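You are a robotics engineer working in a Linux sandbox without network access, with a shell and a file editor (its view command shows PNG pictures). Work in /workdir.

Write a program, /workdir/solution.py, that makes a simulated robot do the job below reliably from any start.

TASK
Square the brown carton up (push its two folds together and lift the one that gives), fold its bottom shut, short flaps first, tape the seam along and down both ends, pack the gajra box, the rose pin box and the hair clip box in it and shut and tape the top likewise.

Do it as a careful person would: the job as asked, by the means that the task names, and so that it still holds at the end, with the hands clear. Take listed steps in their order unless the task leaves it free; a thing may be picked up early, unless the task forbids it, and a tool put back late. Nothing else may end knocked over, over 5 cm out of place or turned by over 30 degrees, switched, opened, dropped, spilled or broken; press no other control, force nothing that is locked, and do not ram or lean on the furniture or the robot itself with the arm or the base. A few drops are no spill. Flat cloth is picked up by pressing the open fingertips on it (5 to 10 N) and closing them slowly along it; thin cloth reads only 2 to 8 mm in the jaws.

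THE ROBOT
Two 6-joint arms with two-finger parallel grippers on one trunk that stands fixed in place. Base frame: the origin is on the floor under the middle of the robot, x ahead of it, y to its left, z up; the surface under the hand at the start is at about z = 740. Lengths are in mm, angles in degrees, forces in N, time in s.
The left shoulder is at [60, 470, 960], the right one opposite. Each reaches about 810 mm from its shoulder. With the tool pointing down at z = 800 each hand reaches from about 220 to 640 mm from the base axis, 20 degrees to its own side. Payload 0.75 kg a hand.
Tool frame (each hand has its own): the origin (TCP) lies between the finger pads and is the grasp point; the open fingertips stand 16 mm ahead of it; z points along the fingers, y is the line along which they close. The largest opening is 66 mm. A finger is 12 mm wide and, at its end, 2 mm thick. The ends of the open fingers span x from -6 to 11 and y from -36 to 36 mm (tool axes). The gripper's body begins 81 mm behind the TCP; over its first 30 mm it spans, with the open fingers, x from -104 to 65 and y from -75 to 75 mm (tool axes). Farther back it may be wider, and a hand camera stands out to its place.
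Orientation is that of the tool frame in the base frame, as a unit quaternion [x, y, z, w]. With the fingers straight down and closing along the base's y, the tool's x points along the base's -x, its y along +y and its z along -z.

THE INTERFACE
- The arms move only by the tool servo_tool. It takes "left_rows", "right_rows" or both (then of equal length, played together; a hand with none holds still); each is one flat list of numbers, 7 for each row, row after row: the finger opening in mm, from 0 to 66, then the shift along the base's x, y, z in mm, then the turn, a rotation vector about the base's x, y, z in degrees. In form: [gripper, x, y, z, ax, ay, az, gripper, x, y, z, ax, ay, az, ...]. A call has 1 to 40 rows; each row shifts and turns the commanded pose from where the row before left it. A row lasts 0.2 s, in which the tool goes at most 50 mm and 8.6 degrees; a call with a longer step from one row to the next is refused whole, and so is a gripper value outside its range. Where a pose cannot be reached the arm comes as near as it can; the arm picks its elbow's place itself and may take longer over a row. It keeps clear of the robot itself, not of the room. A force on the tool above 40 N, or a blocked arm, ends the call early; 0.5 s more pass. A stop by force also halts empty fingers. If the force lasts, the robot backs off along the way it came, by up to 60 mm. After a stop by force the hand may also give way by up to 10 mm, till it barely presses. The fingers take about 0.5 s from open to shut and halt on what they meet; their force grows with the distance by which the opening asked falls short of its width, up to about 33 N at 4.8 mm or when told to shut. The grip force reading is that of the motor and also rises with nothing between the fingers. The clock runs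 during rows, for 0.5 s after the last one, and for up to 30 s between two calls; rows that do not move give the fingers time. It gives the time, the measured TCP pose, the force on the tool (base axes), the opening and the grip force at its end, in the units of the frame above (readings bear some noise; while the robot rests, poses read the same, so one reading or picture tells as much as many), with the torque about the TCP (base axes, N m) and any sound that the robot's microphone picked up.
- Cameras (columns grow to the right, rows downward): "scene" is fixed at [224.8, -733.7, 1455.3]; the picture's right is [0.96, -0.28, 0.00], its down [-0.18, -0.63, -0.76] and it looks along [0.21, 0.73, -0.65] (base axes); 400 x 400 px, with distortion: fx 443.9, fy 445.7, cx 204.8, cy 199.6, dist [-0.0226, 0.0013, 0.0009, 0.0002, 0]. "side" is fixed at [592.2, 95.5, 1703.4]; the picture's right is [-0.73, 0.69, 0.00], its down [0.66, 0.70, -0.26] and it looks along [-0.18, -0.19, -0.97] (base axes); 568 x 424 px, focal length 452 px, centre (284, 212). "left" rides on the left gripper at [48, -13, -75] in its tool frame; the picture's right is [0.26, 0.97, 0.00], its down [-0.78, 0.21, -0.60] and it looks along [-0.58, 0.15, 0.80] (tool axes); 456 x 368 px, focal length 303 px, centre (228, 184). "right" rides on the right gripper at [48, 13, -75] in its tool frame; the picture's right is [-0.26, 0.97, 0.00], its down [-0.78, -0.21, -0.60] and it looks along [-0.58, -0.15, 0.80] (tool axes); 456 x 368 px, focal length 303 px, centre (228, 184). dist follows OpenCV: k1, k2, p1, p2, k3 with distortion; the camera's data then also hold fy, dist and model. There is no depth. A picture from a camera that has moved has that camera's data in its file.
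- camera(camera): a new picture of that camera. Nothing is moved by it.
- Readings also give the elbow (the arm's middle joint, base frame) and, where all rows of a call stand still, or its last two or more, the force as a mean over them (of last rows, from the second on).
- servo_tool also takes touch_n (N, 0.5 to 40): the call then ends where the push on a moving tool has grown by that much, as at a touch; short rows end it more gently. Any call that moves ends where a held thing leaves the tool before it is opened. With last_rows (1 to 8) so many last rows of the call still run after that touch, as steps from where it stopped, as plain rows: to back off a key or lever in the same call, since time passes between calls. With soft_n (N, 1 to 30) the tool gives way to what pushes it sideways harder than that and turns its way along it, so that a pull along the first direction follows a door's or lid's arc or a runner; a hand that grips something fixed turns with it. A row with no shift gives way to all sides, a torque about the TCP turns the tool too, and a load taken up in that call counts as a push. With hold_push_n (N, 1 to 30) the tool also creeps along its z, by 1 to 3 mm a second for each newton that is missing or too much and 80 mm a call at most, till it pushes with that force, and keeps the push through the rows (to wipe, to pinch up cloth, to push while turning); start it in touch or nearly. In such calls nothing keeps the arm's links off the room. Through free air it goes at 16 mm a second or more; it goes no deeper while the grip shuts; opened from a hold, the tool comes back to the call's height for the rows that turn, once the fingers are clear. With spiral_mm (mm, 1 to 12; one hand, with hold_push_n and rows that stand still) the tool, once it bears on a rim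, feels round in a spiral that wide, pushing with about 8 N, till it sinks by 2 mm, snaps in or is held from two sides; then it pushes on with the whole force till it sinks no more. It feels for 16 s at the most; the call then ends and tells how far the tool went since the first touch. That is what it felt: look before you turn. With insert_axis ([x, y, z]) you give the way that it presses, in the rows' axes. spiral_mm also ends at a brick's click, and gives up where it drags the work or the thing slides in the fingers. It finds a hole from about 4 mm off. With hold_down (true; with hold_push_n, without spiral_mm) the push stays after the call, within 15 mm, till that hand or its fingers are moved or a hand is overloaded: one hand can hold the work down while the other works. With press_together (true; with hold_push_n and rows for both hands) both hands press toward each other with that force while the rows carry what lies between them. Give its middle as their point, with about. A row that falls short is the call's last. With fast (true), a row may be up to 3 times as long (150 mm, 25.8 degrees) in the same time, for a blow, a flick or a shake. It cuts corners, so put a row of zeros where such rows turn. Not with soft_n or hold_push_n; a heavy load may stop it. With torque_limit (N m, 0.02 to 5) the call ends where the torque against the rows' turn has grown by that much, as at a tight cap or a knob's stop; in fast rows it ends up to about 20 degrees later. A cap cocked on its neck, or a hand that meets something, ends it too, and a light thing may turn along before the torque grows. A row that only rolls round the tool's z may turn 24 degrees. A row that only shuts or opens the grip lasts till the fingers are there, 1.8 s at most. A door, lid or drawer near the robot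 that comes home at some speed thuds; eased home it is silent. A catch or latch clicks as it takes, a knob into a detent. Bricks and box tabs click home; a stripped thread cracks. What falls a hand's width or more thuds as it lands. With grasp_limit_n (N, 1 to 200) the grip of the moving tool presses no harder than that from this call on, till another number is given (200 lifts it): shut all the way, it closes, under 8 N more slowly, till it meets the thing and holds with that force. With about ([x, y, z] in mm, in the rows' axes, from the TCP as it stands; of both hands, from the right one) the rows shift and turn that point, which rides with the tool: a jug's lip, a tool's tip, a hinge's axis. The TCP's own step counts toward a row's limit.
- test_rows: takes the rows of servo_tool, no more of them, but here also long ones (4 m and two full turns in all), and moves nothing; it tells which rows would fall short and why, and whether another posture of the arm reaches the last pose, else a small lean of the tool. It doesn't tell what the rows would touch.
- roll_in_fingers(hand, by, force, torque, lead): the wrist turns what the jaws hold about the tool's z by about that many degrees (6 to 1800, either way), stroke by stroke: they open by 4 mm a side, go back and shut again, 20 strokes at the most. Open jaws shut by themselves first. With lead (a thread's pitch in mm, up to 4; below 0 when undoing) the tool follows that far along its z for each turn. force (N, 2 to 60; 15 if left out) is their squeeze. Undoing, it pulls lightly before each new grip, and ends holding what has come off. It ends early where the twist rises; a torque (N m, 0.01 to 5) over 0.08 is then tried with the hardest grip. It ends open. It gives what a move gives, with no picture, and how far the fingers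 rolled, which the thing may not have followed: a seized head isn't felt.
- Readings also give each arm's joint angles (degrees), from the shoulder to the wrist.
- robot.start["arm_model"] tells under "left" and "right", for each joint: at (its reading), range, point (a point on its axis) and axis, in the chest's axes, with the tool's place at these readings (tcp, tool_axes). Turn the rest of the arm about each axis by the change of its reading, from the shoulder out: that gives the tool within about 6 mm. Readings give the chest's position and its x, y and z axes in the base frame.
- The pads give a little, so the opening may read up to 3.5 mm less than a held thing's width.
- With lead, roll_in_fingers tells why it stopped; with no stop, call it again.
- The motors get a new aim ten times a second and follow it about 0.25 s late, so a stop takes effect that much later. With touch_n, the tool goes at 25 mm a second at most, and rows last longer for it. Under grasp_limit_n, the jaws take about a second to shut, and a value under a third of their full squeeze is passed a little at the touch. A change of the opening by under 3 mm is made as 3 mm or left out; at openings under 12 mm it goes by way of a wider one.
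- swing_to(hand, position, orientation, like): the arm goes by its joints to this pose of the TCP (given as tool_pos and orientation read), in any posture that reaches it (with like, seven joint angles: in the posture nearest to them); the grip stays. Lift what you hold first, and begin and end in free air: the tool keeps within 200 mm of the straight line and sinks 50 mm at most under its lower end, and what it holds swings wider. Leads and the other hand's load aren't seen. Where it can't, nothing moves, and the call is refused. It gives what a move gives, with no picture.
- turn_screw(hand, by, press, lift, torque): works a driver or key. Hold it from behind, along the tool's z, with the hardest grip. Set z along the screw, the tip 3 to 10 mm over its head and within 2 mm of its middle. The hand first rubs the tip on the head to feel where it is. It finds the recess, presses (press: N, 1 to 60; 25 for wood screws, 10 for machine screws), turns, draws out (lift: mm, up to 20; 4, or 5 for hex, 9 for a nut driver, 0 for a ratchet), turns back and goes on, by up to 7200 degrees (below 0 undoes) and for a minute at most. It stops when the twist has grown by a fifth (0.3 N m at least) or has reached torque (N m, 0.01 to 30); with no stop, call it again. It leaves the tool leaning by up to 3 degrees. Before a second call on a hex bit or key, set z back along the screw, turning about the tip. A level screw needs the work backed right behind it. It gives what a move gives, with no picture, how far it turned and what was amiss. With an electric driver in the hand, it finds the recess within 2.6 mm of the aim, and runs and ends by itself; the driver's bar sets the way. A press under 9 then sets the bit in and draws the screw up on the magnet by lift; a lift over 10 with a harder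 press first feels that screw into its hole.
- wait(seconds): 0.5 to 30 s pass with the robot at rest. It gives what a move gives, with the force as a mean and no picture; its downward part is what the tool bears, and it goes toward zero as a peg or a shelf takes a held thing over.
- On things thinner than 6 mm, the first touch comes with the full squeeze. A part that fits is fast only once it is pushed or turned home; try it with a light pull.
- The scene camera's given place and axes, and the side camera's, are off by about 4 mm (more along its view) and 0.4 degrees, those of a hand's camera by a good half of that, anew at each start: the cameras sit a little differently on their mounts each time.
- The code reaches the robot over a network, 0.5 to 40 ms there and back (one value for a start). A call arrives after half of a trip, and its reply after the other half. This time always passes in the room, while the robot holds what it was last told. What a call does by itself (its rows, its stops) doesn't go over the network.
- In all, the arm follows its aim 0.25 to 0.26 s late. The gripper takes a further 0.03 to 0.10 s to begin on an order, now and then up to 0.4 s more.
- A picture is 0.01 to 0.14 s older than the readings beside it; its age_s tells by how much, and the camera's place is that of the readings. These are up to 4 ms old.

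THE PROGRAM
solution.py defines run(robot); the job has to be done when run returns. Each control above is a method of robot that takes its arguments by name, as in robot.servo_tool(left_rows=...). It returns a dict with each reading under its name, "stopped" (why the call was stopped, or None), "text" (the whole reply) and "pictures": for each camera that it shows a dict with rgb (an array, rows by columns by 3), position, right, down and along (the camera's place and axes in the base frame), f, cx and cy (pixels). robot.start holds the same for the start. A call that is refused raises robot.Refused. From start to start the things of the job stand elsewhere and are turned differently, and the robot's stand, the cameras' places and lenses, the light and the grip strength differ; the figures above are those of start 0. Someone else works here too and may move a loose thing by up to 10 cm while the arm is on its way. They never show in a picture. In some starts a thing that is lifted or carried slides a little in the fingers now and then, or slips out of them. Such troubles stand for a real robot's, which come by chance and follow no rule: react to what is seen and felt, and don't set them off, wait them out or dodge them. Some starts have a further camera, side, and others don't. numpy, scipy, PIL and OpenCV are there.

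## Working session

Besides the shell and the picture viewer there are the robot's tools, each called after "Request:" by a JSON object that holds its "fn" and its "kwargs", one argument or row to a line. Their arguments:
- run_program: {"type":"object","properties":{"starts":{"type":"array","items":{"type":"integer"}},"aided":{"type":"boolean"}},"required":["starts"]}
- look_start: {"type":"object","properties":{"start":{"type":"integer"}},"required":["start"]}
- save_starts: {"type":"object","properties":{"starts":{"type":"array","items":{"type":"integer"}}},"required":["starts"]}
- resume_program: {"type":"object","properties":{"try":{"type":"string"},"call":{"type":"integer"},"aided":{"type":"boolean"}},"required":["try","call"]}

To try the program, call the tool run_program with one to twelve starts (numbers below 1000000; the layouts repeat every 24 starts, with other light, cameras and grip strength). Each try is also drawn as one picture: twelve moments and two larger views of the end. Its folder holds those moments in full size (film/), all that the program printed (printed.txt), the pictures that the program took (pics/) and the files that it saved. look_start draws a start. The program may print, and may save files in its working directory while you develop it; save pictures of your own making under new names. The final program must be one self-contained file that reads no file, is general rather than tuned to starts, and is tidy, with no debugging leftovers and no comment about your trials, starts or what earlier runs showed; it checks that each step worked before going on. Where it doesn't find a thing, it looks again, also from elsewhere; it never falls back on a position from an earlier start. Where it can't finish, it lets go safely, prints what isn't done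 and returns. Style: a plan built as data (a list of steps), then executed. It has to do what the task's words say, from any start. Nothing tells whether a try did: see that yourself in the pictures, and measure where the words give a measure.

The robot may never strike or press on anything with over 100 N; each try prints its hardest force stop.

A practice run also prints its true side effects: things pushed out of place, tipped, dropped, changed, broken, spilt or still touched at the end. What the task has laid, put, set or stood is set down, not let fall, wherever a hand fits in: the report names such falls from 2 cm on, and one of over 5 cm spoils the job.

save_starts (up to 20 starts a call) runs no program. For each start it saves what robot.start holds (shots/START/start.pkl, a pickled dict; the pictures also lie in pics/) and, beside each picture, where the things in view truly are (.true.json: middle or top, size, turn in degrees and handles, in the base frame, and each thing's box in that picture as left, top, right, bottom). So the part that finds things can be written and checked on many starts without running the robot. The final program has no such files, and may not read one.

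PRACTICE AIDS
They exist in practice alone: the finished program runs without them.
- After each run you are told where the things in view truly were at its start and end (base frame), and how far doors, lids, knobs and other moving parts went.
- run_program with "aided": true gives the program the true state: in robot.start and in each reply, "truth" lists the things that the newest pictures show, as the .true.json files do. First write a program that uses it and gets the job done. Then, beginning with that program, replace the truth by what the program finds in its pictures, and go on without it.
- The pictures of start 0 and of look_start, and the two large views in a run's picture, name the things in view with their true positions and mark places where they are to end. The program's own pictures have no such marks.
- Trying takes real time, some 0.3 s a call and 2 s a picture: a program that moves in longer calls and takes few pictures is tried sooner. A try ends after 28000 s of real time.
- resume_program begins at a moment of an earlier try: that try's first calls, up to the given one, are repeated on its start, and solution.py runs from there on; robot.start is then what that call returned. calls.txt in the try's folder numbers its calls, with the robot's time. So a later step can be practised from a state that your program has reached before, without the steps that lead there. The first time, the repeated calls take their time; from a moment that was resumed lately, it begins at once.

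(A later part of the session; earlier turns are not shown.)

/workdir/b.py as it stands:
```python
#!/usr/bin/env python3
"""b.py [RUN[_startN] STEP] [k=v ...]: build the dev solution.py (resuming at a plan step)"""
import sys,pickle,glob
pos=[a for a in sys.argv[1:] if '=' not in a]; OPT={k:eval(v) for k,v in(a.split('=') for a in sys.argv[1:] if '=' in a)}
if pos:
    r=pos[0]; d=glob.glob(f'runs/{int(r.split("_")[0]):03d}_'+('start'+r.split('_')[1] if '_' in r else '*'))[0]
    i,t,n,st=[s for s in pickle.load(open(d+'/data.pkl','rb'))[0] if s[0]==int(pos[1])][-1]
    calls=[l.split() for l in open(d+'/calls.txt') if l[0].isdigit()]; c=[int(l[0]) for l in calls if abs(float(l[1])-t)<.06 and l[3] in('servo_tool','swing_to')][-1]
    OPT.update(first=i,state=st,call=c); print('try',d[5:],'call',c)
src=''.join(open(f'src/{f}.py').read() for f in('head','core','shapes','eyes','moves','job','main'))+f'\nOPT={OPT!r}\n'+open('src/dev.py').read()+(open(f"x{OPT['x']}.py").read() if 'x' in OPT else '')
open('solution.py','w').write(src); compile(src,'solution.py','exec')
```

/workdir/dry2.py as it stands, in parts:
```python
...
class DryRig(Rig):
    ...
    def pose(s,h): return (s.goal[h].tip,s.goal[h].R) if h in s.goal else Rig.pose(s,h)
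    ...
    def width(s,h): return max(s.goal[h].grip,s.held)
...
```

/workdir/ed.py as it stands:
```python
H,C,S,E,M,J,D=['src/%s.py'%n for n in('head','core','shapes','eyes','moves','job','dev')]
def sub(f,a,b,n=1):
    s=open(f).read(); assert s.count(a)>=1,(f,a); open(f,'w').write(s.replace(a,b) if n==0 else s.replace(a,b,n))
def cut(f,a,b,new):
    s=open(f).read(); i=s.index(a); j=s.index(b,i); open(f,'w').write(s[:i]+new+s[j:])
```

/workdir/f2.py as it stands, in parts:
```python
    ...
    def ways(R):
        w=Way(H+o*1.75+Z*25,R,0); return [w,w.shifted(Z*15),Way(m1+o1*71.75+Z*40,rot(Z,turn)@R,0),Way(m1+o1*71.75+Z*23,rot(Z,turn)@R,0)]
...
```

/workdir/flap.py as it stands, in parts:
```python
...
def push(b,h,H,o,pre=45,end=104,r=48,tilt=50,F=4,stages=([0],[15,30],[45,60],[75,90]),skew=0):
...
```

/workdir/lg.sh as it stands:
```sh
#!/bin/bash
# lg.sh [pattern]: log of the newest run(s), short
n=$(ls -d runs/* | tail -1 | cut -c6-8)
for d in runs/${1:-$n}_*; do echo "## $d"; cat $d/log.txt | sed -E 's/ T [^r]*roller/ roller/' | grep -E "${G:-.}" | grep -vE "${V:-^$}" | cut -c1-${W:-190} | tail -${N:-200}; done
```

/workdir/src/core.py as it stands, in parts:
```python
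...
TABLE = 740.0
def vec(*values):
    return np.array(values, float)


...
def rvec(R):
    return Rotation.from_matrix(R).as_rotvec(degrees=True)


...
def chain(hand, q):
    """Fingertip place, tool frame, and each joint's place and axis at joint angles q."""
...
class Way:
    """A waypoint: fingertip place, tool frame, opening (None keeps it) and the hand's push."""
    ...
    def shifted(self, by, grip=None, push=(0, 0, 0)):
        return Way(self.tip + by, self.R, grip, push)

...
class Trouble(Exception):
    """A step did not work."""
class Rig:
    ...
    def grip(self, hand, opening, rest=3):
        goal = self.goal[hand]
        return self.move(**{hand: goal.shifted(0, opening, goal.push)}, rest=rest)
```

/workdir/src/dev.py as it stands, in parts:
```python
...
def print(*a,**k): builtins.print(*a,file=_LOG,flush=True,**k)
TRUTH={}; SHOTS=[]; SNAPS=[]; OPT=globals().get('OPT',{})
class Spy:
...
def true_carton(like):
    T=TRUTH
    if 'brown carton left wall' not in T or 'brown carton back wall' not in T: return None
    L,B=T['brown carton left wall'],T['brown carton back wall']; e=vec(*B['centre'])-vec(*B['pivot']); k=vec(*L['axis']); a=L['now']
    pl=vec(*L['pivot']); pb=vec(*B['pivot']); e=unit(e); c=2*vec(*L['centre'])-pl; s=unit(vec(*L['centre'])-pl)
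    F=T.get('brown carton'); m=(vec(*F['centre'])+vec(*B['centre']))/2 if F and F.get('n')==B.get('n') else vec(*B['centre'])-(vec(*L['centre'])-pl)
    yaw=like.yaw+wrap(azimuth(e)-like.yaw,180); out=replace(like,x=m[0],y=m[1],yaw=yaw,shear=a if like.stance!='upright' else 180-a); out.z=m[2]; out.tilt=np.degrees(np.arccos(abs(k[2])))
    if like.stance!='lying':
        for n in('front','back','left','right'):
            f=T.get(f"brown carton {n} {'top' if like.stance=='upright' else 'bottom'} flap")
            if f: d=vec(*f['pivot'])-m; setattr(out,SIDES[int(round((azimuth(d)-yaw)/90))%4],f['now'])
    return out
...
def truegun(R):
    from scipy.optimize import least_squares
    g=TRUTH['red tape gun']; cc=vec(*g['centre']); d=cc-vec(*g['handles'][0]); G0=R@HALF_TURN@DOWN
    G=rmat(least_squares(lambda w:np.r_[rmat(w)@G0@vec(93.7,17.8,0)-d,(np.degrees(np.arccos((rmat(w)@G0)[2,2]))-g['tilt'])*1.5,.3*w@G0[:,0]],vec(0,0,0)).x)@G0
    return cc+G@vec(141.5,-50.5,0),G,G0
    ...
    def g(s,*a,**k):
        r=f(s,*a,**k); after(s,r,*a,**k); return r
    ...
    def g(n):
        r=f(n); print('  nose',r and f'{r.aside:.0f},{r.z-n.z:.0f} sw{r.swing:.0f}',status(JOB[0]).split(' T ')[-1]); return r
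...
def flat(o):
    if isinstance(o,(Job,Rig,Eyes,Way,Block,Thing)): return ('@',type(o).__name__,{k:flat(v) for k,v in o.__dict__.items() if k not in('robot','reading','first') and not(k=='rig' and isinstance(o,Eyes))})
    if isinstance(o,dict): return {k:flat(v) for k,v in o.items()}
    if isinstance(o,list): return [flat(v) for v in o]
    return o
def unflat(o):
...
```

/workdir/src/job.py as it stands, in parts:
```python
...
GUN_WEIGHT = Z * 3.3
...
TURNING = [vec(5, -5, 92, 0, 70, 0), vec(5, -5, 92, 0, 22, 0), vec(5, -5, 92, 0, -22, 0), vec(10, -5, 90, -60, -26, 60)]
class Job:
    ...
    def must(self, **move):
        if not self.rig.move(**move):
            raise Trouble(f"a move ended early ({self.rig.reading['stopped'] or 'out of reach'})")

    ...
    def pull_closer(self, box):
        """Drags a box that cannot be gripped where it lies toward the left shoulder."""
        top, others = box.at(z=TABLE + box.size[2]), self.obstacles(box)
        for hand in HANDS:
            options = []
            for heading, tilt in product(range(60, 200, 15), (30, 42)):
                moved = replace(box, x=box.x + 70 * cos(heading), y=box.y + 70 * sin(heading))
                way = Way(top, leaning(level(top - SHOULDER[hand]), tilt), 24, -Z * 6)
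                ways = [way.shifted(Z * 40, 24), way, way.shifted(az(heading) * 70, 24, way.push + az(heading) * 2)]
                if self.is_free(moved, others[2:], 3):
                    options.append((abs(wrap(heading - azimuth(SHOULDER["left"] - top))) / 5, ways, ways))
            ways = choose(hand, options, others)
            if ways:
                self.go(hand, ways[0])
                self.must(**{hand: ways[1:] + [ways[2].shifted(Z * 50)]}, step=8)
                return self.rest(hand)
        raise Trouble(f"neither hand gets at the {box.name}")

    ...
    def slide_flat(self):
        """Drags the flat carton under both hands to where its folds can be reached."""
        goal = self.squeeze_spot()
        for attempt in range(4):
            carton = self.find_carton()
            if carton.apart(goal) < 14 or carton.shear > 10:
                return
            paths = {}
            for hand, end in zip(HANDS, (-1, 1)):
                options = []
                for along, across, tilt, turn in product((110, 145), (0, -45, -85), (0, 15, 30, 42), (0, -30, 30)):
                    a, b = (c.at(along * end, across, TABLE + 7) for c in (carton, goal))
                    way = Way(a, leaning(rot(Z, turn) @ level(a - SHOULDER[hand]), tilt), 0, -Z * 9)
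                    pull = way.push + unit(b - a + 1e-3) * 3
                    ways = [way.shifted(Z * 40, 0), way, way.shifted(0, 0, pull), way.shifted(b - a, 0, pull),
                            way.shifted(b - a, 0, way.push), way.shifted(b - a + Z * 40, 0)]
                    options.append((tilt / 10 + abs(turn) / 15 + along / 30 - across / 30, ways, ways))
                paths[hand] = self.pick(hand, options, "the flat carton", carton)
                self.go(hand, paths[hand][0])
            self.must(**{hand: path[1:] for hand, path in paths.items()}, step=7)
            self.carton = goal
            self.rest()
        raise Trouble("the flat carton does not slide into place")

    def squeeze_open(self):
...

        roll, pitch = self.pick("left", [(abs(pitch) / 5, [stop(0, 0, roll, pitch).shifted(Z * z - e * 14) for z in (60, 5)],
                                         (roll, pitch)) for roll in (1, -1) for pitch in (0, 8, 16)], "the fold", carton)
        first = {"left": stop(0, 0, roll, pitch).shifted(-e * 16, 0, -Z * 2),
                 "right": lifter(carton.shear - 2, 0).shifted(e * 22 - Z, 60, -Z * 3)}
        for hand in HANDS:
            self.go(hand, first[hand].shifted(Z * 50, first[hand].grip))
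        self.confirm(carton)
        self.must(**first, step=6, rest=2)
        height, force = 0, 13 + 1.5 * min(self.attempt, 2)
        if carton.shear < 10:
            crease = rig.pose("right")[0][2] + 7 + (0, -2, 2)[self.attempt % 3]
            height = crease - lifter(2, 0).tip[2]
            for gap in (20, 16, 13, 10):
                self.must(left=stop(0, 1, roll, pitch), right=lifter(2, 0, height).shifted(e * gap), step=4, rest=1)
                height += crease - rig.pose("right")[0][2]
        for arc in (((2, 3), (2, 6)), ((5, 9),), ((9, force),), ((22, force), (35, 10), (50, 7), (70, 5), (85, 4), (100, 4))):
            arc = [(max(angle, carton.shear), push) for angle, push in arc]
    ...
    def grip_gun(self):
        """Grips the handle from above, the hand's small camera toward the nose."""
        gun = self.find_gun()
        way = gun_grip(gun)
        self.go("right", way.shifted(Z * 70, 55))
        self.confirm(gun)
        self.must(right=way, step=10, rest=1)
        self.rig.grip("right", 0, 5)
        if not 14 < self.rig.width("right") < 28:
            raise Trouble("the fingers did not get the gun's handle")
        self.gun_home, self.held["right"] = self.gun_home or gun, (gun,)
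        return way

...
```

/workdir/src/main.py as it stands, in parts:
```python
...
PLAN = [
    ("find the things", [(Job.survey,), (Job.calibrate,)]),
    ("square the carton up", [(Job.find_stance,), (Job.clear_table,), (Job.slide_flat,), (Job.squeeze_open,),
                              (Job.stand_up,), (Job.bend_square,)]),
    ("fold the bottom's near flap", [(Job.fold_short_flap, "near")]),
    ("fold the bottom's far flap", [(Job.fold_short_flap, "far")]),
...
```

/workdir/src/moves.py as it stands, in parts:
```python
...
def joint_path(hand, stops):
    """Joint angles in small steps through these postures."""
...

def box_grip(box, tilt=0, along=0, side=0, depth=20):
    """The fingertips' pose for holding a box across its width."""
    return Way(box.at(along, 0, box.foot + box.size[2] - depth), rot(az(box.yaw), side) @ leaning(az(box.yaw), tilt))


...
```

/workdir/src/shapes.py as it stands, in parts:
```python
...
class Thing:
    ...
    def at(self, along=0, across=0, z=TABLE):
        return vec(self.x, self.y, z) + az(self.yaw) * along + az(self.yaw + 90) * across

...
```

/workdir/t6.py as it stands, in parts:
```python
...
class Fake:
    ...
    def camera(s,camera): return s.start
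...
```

```bash
cd /workdir; ./lg.sh 097 | cut -c1-210; tail -n 8 runs/097_*/printed.txt
```

```text
## runs/097_start0
== 0 survey  [0|0] L[343 84 956] e[0 0 0] F[0 0 -1] g66 R[317 -156 1026] e[0 0 0] F[0 0 0] g66
  table 206,224 leaflet 602,-186 carton 388,-230,-126 sh2 T 309,-344,-125 sh2 [0. 0. 0. 0. 0. 0.] [0. 0. 0. 0. 0. 0.]
== 1 calibrate  [9|4] T 309,-344,-125 sh2
  box gajra 317,106,60 err 7,-0,-0
  box hair  636,140,65 err 8,-2,0
  box rose  446,50,146 err 7,-1,0
  table 214,220 leaflet 606,-186 carton 394,-234,-125 sh2 T 309,-344,-125 sh2 [-0.3 -0.6  0.5  1.8 -2.7 -0.2] [-0.2 -0.1 -0.  -0.2 -1.6 -4.6]
== 2 find_stance  [110|39] T 309,-344,-125 sh2
== 3 clear_table  [110|39] T 309,-344,-125 sh2
  box gajra 316,106,60 err 6,-1,-0
  box hair  636,140,65 err 8,-2,0
  box rose  446,50,146 err 7,-1,0
  close left gajra box None
  box gajra 286,18,59 err 6,-1,-1
  close left gajra 287,17,60 err 7,-2,-0
  box gajra 285,188,-1 err 7,-1,0
  box hair  636,140,65 err 8,-2,0
  box rose  446,50,146 err 7,-1,0
  close left rose  446,50,326 err 7,-1,0
  box gajra 285,188,0 err 7,-1,2
  box hair  636,140,65 err 8,-2,0
  box rose  429,188,179 err 8,-2,-1
  box gajra 285,188,0 err 7,-1,2
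  box hair  569,158,65 err 8,-2,-1
  box rose  429,188,179 err 8,-2,-1
== 4 slide_flat  [191|75] T 309,-344,-125 sh2
  carton 394,-234,-125 sh2 err 86,110,-0 T 309,-344,-125 sh2
   STOPPED stopped in row 9 (right hand): the force on the tool passed its limit at 42 N (the readings are from after the
!! TROUBLE ['slide_flat:1269', 'must:938']
   [204|81] L[387 -94 757] e[0 0 0] F[0 1 2] g0 R[329 -327 752] e[0 0 0] F[0 0 4] g0 T 310,-345,-125 sh2
Trying to square the carton up: a move ended early (stopped in row 9 (right hand): the force on the tool passed its limit at 42 N (the readings are from after the stop); the commanded pose i
== 2 find_stance  [225|91] T 304,-340,-127 sh2
== 3 clear_table  [225|93] T 304,-340,-127 sh2
  box gajra 285,188,0 err 7,-1,2
  box hair  569,158,65 err 8,-2,-1
  box rose  429,188,179 err 8,-2,-1
== 4 slide_flat  [225|95] T 304,-340,-127 sh2
  carton 394,-233,-127 sh2 err 90,107,0 T 304,-340,-127 sh2
   STOPPED stopped in row 9 (right hand): the force on the tool passed its limit at 41 N (the readings are from after the
!! TROUBLE ['slide_flat:1269', 'must:938']
   [239|101] L[390 -93 759] e[0 0 0] F[-2 4 1] g0 R[325 -324 751] e[0 0 0] F[2 0 0] g0 T 307,-342,-127 sh2
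Trying to square the carton up: a move ended early (stopped in row 9 (right hand): the force on the tool passed its limit at 41 N (the readings are from after the stop); the commanded pose i
== 2 find_stance  [260|111] T 302,-337,-128 sh2
== 3 clear_table  [260|113] T 302,-337,-128 sh2
  box gajra 285,188,0 err 7,-1,2
  box hair  569,158,66 err 8,-1,-0
  box rose  429,188,179 err 8,-2,-1
== 4 slide_flat  [260|115] T 302,-337,-128 sh2
  carton 394,-232,-128 sh2 err 92,105,-0 T 302,-337,-128 sh2
   STOPPED stopped in row 9 (right hand): the force on the tool passed its limit at 40 N (the readings are from after the
!! TROUBLE ['slide_flat:1269', 'must:938']
   [274|121] L[394 -92 759] e[0 0 0] F[-2 3 1] g0 R[324 -321 751] e[0 0 0] F[3 1 -1] g0 T 305,-339,-128 sh2
Trying to square the carton up: a move ended early (stopped in row 9 (right hand): the force on the tool passed its limit at 40 N (the readings are from after the stop); the commanded pose i
== 2 find_stance  [295|131] T 298,-332,-131 sh2
== 3 clear_table  [295|133] T 298,-332,-131 sh2
  box gajra 285,188,0 err 7,-1,2
  box hair  569,158,65 err 8,-2,-1
  box rose  429,188,179 err 8,-2,-1
== 4 slide_flat  [295|135] T 298,-332,-131 sh2
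  carton 394,-231,-130 sh2 err 96,101,0 T 298,-332,-131 sh2
   STOPPED stopped in row 11 (right hand): the force on the tool passed its limit at 43 N (the readings are from after th
!! TROUBLE ['slide_flat:1269', 'must:938']
   [309|141] L[397 -89 760] e[0 0 0] F[-2 2 0] g0 R[328 -317 751] e[0 0 0] F[1 -1 0] g0 T 308,-334,-128 sh2
Trying to square the carton up: a move ended early (stopped in row 11 (right hand): the force on the tool passed its limit at 43 N (the readings are from after the stop); the commanded pose 
== 2 find_stance  [330|151] T 303,-329,-131 sh2
== 3 clear_table  [330|153] T 303,-329,-131 sh2
  box gajra 285,188,0 err 7,-1,2
  box hair  569,158,64 err 8,-2,-2
  box rose  429,188,179 err 8,-2,-1
== 4 slide_flat  [330|155] T 303,-329,-131 sh2
  carton 398,-227,-131 sh2 err 96,102,-0 T 303,-329,-131 sh2
   STOPPED stopped in row 9 (right hand): the force on the tool passed its limit at 41 N (the readings are from after the
!! TROUBLE ['slide_flat:1269', 'must:938']
   [344|161] L[405 -87 759] e[0 0 0] F[-3 4 1] g0 R[324 -313 751] e[0 0 0] F[2 2 -1] g0 T 307,-333,-131 sh2
Trying to square the carton up: a move ended early (stopped in row 9 (right hand): the force on the tool passed its limit at 41 N (the readings are from after the stop); the commanded pose i
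!! GAVE UP square the carton up
real 323s
## runs/097_start1
== 0 survey  [0|0] L[278 82 1041] e[0 0 0] F[0 0 0] g66 R[357 -214 954] e[0 0 0] F[1 0 -1] g66
  box rose  471,50,130 err -5,3,-4
  table 250,178 leaflet 646,-228 carton 386,-199,-96 sh2 T 392,-202,-96 sh2 [0. 0. 0. 0. 0. 0.] [0. 0. 0. 0. 0. 0.]
== 1 calibrate  [8|4] T 392,-202,-96 sh2
  table 254,177 leaflet 649,-233 carton 392,-201,-96 sh2 T 392,-202,-96 sh2 [-0.2  0.3 -0.4 -0.8  1.6  0.4] [ 0.7  0.1  0.1 -1.2 -1.4 -5.1]
== 2 find_stance  [104|38] T 392,-202,-96 sh2
== 3 clear_table  [104|38] T 392,-202,-96 sh2
== 4 slide_flat  [163|64] T 392,-202,-96 sh2
== 5 squeeze_open  [186|73] T 426,-207,-84 sh2
== 6 stand_up  [234|93] T 428,-187,-84 sh46
== 7 bend_square  [253|99] R[436 -166 896] e[2 0 1] F[1 0 2] g3 T 375,-132,-91 sh55 f0,0,0,0
== 8 fold_short_flap near [307|114] T 445,-44,147 sh89 f0,0,0,0
  carton 367,-162,149 sh87 f0,0,0,0 err -78,-118,2 T 445,-44,147 sh89 f0,0,0,0
== 9 fold_short_flap far [338|126] T 430,-32,149 sh88 f70,0,0,0
  carton 354,-149,149 sh87 f70,0,0,0 err -76,-117,0 T 430,-32,149 sh88 f70,0,0,0
== 10 shut_long_flaps  [367|138] T 449,-38,147 sh87 f70,79,70,0
  carton 366,-150,146 sh87 f70,0,70,0 err -83,-112,-1 T 449,-38,147 sh87 f70,79,70,0
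== 11 tack_seam  [449|174] L[288 -3 907] e[-2 -1 2] F[0 -1 20] g65 T 371,-26,161 sh89 f90,90,90,90
  moved? Gun share 0.79 area 9671 d 3
   STOPPED stopped in row 19 (right hand): the held thing left the tool; the commanded pose is now the measured one
!! TROUBLE ['tack_seam:1647', 'take_gun:1538', 'glide:943', 'must:938']
   [468|185] L[288 -4 911] e[-3 -1 5] F[-1 1 6] g66 R[477 -450 1039] e[0 0 0] F[1 1 1] g0 roller[-52. -570. -115.] lean-95 sw11 tw7 rel[155. 14. 26.] in[-119. 177. -302.]
Trying to shut and tape the bottom: a move ended early (stopped in row 19 (right hand): the held thing left the tool; the commanded pose is now the measured one).
== 10 shut_long_flaps  [486|195] roller[-49. -566. -144.] lean-92 sw13 tw-1 rel[-168. 15. -0.] in[-22. 99. -270.]
  carton 360,-25,164 sh87 f90,109,90,55 err -1,-0,1 T 361,-24,163 sh89 f88,53,88,53
== 11 tack_seam  [514|208] L[282 -3 907] e[-3 0 2] F[0 0 20] g65 roller[-50. -567. -121.] lean-94 sw13 tw6 rel[169. -14. 7.] in[-15. 1. -268.]
!! TROUBLE ['take_gun:1537', 'grip_gun:1524', 'g:1929', 'find_gun:1018']
   [514|212] L[282 -3 907] e[-3 0 2] F[0 0 20] g65 roller[-50. -567. -121.] lean-94 sw13 tw6 rel[169. -14. 7.] in[-15. 1. -268.]
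Trying to shut and tape the bottom: the tape gun is not to be seen.
== 10 shut_long_flaps  [528|219] roller[-56. -566. -120.] lean-94 sw13 tw6 rel[169. -14. 7.] in[-15. 0. -268.]
  carton 354,-23,165 sh87 f90,112,90,56 err -1,1,2 T 355,-24,163 sh89 f88,53,88,53
== 11 tack_seam  [556|232] L[274 -3 907] e[-5 -1 2] F[0 -2 20] g65 roller[-57. -565. -121.] lean-94 sw13 tw6 rel[169. -14. 6.] in[-14. 2. -267.]
  gun red t 488,-604,204 err 102,4,54
  moved? Gun share 0.30 area 5823 d 12
!! TROUBLE ['tack_seam:1647', 'take_gun:1537', 'grip_gun:1527', 'confirm:1047']
   [562|239] L[274 -3 907] e[-5 -1 2] F[0 -1 20] g65 R[519 -569 815] e[-1 0 2] F[-3 1 0] g54 roller[-55. -557. -138.] lean-93 sw16 tw1 rel[-150. 82. 2.] in[-230. 163. -37.]
Trying to shut and tape the bottom: something has been moved.
== 10 shut_long_flaps  [580|249] roller[-61. -563. -144.] lean-92 sw13 tw-1 rel[-168. 15. -0.] in[-21. 99. -270.]
  carton 348,-23,165 sh87 f90,114,90,56 err -2,1,2 T 350,-24,162 sh89 f88,53,88,53
== 11 tack_seam  [608|262] L[268 -3 908] e[-5 -1 2] F[0 -1 21] g65 roller[-62. -563. -121.] lean-94 sw13 tw6 rel[169. -14. 7.] in[-14. 2. -266.]
  gun red t 486,-602,208 err 100,6,58
  moved? Gun share 0.30 area 6004 d 12
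!! TROUBLE ['tack_seam:1647', 'take_gun:1537', 'grip_gun:1527', 'confirm:1047']
   [613|269] L[268 -3 908] e[-5 -1 2] F[-1 -1 22] g65 R[515 -565 812] e[0 0 -1] F[-3 1 0] g54 roller[-60. -555. -137.] lean-93 sw16 tw1 rel[-147. 88. 2.] in[-223. 163. -34.]
Trying to shut and tape the bottom: something has been moved.
== 10 shut_long_flaps  [632|279] roller[-66. -562. -144.] lean-92 sw13 tw-1 rel[-168. 15. -1.] in[-22. 98. -271.]
  carton 343,-22,165 sh87 f90,114,90,58 err -2,1,2 T 344,-24,162 sh89 f88,53,88,53
== 11 tack_seam  [659|292] L[265 -2 908] e[-3 0 2] F[0 -2 21] g65 roller[-62. -562. -121.] lean-94 sw13 tw6 rel[169. -14. 6.] in[-13. -0. -267.]
  gun red t 486,-602,206 err 100,6,56
!! TROUBLE ['tack_seam:1647', 'take_gun:1537', 'grip_gun:1531']
   [669|299] L[265 -2 908] e[-3 0 2] F[0 -2 22] g65 R[515 -566 743] e[-1 1 0] F[0 0 1] g0 roller[-61. -555. -126.] lean-92 sw16 tw4 rel[151. -87. 8.] in[-227. 158. 6.]
Trying to shut and tape the bottom: the fingers did not get the gun's handle.
!! GAVE UP shut and tape the bottom
real 761s
## runs/097_start4
== 0 survey  [0|0] L[344 74 952] e[0 0 0] F[0 -1 0] g66 R[374 -185 983] e[0 0 0] F[1 0 0] g66
  table 210,218 leaflet 565,-46 carton 443,-212,-88 sh2 T 448,-350,-88 sh2 [0. 0. 0. 0. 0. 0.] [0. 0. 0. 0. 0. 0.]
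== 1 calibrate  [9|4] T 448,-350,-88 sh2
  gun red t 438,-496,2 err 6,3,-1
  table 212,224 leaflet 564,-50 carton 448,-210,-87 sh2 T 448,-350,-88 sh2 [ 1.   0.4 -0.3 -4.5 -0.1  2. ] [ 0.2 -0.4  0.2  0.9 -2.6  1.5]
== 2 find_stance  [111|40] T 448,-350,-88 sh2
== 3 clear_table  [111|40] T 448,-350,-88 sh2
== 4 slide_flat  [170|66] T 448,-350,-88 sh2
  carton 448,-209,-87 sh2 err 0,141,1 T 448,-350,-88 sh2
  carton 428,-192,-84 sh2 err -6,140,1 T 434,-332,-85 sh2
== 5 squeeze_open  [194|75] T 434,-332,-85 sh2
  carton 429,-176,-86 sh46 err -1,98,-0 T 430,-274,-85 sh46
== 6 stand_up  [246|95] T 430,-274,-85 sh46
== 7 bend_square  [266|101] R[433 -168 899] e[0 1 3] F[0 0 5] g3 T 368,-128,-92 sh55 f-0,-0,0,0
== 8 fold_short_flap near [321|116] T 431,-41,151 sh88 f0,-0,0,0
  carton 364,-161,151 sh92 f0,0,0,0 err -67,-120,-0 T 431,-41,151 sh88 f0,-0,0,0
== 9 fold_short_flap far [354|128] T 412,-22,153 sh88 f70,-0,0,0
  carton 348,-145,152 sh92 f70,0,0,0 err -64,-123,-1 T 412,-22,153 sh88 f70,-0,0,0
  carton 375,-171,148 sh92 f70,0,0,0 err -74,-117,-0 T 449,-54,148 sh88 f70,-0,0,0
== 10 shut_long_flaps  [415|153] T 466,-63,148 sh88 f70,80,70,0
  carton 390,-180,148 sh92 f70,0,70,0 err -76,-117,-0 T 466,-63,148 sh88 f70,80,70,0
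== 11 tack_seam  [501|189] L[278 -1 906] e[-4 -1 1] F[0 -2 19] g65 lag28 T 350,-27,158 sh90 f90,90,90,90
  gun red t 438,-497,4 err 6,2,0
  nose 23,-2 sw11 350,-27,159 sh90 f90,90,90,90 roller[-62. -24. 43.] lean14 sw-5 tw-0 rel[1. -3. 0.] in[-189. 38. -31.]
  nose 2,2 sw2 350,-27,159 sh90 f90,90,90,90 roller[-61. -2. 33.] lean13 sw2 tw-1 rel[0. -3. 1.] in[-188. 37. -31.]
  roll_top (-8, -60, -120) 0 rips 4 g22
!! FAILED PicklingError("Can't pickle <class '<run_path>.Gun'>: import of module '<run_path>' failed") ['run:2014', 'execute:1854', 'f:2000', 'snap:1995']
[560|221] L[371 27 909] e[0 -1 4] F[1 -1 27] g50 lag26 R[543 -80 1147] e[3 -4 1] F[-3 -1 -5] g22 roller[-146. -3. 55.] lean-6 sw3 tw-0 rel[0. -3. 1.] in[-190. 37. -33.]
real 604s
## runs/097_start6
== 0 survey  [0|0] L[371 192 962] e[0 0 0] F[0 1 0] g66 R[337 -103 997] e[0 0 0] F[0 0 1] g66
  table 250,274 leaflet 638,-132 carton 398,-122,-60 sh2 T 472,-243,-60 sh2 [0. 0. 0. 0. 0. 0.] [0. 0. 0. 0. 0. 0.]
== 1 calibrate  [9|4] T 472,-243,-60 sh2
  table 252,273 leaflet 638,-132 carton 399,-122,-60 sh2 T 472,-243,-60 sh2 [ 1.4  0.2 -0.1 -3.  -0.5  0.8] [-2.   0.1  0.1  4.1  1.3 -2.4]
== 2 find_stance  [110|40] T 472,-243,-60 sh2
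== 3 clear_table  [110|40] T 472,-243,-60 sh2
== 4 slide_flat  [164|66] T 472,-243,-60 sh2
  carton 399,-122,-60 sh2 err -73,121,-0 T 472,-243,-60 sh2
  carton 422,-113,-82 sh2 err -22,140,0 T 443,-253,-82 sh2
== 5 squeeze_open  [190|75] T 443,-253,-82 sh2
  carton 417,-89,-81 sh50 err -18,92,0 T 435,-181,-81 sh50
== 6 stand_up  [241|95] T 435,-181,-81 sh50
== 7 bend_square  [261|101] R[435 -166 897] e[0 0 2] F[-1 -1 3] g3 T 376,-130,-91 sh57 f-0,0,0,0
== 8 fold_short_flap near [310|115] T 444,-7,149 sh88 f0,-0,0,0
  carton 367,-129,150 sh90 f0,0,0,0 err -77,-122,1 T 444,-7,149 sh88 f0,-0,0,0
== 9 fold_short_flap far [342|127] T 428,9,153 sh89 f70,-0,0,0
  carton 359,-116,153 sh90 f70,0,0,0 err -69,-125,0 T 428,9,153 sh89 f70,-0,0,0
== 10 shut_long_flaps  [373|139] T 444,-2,152 sh88 f70,79,70,0
  carton 370,-126,152 sh90 f70,0,70,0 err -74,-124,0 T 444,-2,152 sh88 f70,79,70,0
== 11 tack_seam  [457|175] L[282 -6 908] e[-3 -3 2] F[1 -2 20] g66 lag30 T 366,-26,162 sh90 f90,89,90,90
  moved? Gun share 0.77 area 7973 d 4
  nose 26,11 sw10 366,-26,162 sh90 f90,89,90,90 roller[-62. -27. 54.] lean16 sw-6 tw-1 rel[2. -1. -0.] in[-181. 34. -24.]
  nose 0,-0 sw2 366,-26,162 sh90 f90,89,90,90 roller[-61. -1. 30.] lean15 sw1 tw-2 rel[1. -1. 0.] in[-181. 34. -24.]
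  roll_top (-8, -60, -120) 0 rips 4 g22
!! FAILED PicklingError("Can't pickle <class '<run_path>.Gun'>: import of module '<run_path>' failed") ['run:2014', 'execute:1854', 'f:2000', 'snap:1995']
[522|208] L[377 29 910] e[-1 1 5] F[1 -1 28] g50 lag33 R[552 -66 1137] e[3 -2 -1] F[-4 -2 -5] g22 lag35 roller[-143. -1. 56.] lean-5 sw1 tw-1 rel[-1. -0. 1.] in[-180. 34. -23.]
real 587s
==> runs/097_start0/printed.txt <==

==> runs/097_start1/printed.txt <==

==> runs/097_start4/printed.txt <==

==> runs/097_start6/printed.txt <==
```

```bash
cd /workdir && ls runs/097_start1/pics/*.png | sed 's/.*\///' | tr '\n' ' ' | tail -c 900; echo; ls runs/097_start0/pics/*.png | sed 's/.*\///' | tr '\n' ' ' | cut -c1-700; echo; sed -n 175,190p runs/097_start1/calls.txt | cut -c1-150
```

```text
cene.png 152_side.png 153_scene.png 155_side.png 156_scene.png 165_side.png 166_scene.png 169_side.png 170_scene.png 179_side.png 180_scene.png 183_side.png 184_scene.png 199_side.png 200_scene.png 201_side.png 202_scene.png 203_left.png 204_side.png 205_scene.png 207_side.png 208_scene.png 213_scene.png 224_side.png 225_scene.png 234_side.png 235_scene.png 236_side.png 237_scene.png 238_left.png 239_side.png 240_scene.png 241_scene.png 249_side.png 250_scene.png 258_side.png 259_scene.png 260_side.png 261_scene.png 262_left.png 263_side.png 264_scene.png 266_side.png 267_scene.png 268_scene.png 279_side.png 280_scene.png 288_side.png 289_scene.png 290_side.png 291_scene.png 292_left.png 293_side.png 294_scene.png 296_side.png 297_scene.png 298_scene.png 309_side.png 310_scene.png 318_side.png 319_scene.png 320_side.png 321_scene.png 322_left.png 323_side.png 324_scene.png 328_scene.png 
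000_left.png 000_right.png 000_scene.png 000_side.png 004_side.png 005_scene.png 010_left.png 015_left.png 019_left.png 024_left.png 032_right.png 036_right.png 040_right.png 047_right.png 050_side.png 051_scene.png 052_side.png 054_scene.png 056_left.png 059_side.png 060_scene.png 062_left.png 074_side.png 075_scene.png 077_left.png 088_side.png 089_scene.png 094_side.png 095_scene.png 096_side.png 097_scene.png 102_scene.png 114_side.png 115_scene.png 116_side.png 117_scene.png 118_side.png 119_scene.png 124_scene.png 136_side.png 137_scene.png 138_side.png 139_scene.png 140_side.png 141_scene.png 145_scene.png 157_side.png 158_scene.png 159_side.png 160_scene.png 161_side.png 162_scene.pn

175 449.4 s camera
176 449.5 s camera
177 449.5 s camera
178 455.7 s servo_tool
179 455.8 s camera
180 455.8 s camera
181 458.0 s servo_tool
182 460.1 s servo_tool
183 463.5 s servo_tool
184 468.2 s servo_tool
185 468.2 s camera
186 469.6 s servo_tool
187 471.3 s servo_tool
188 472.3 s servo_tool
189 475.2 s servo_tool
190 476.6 s servo_tool
```

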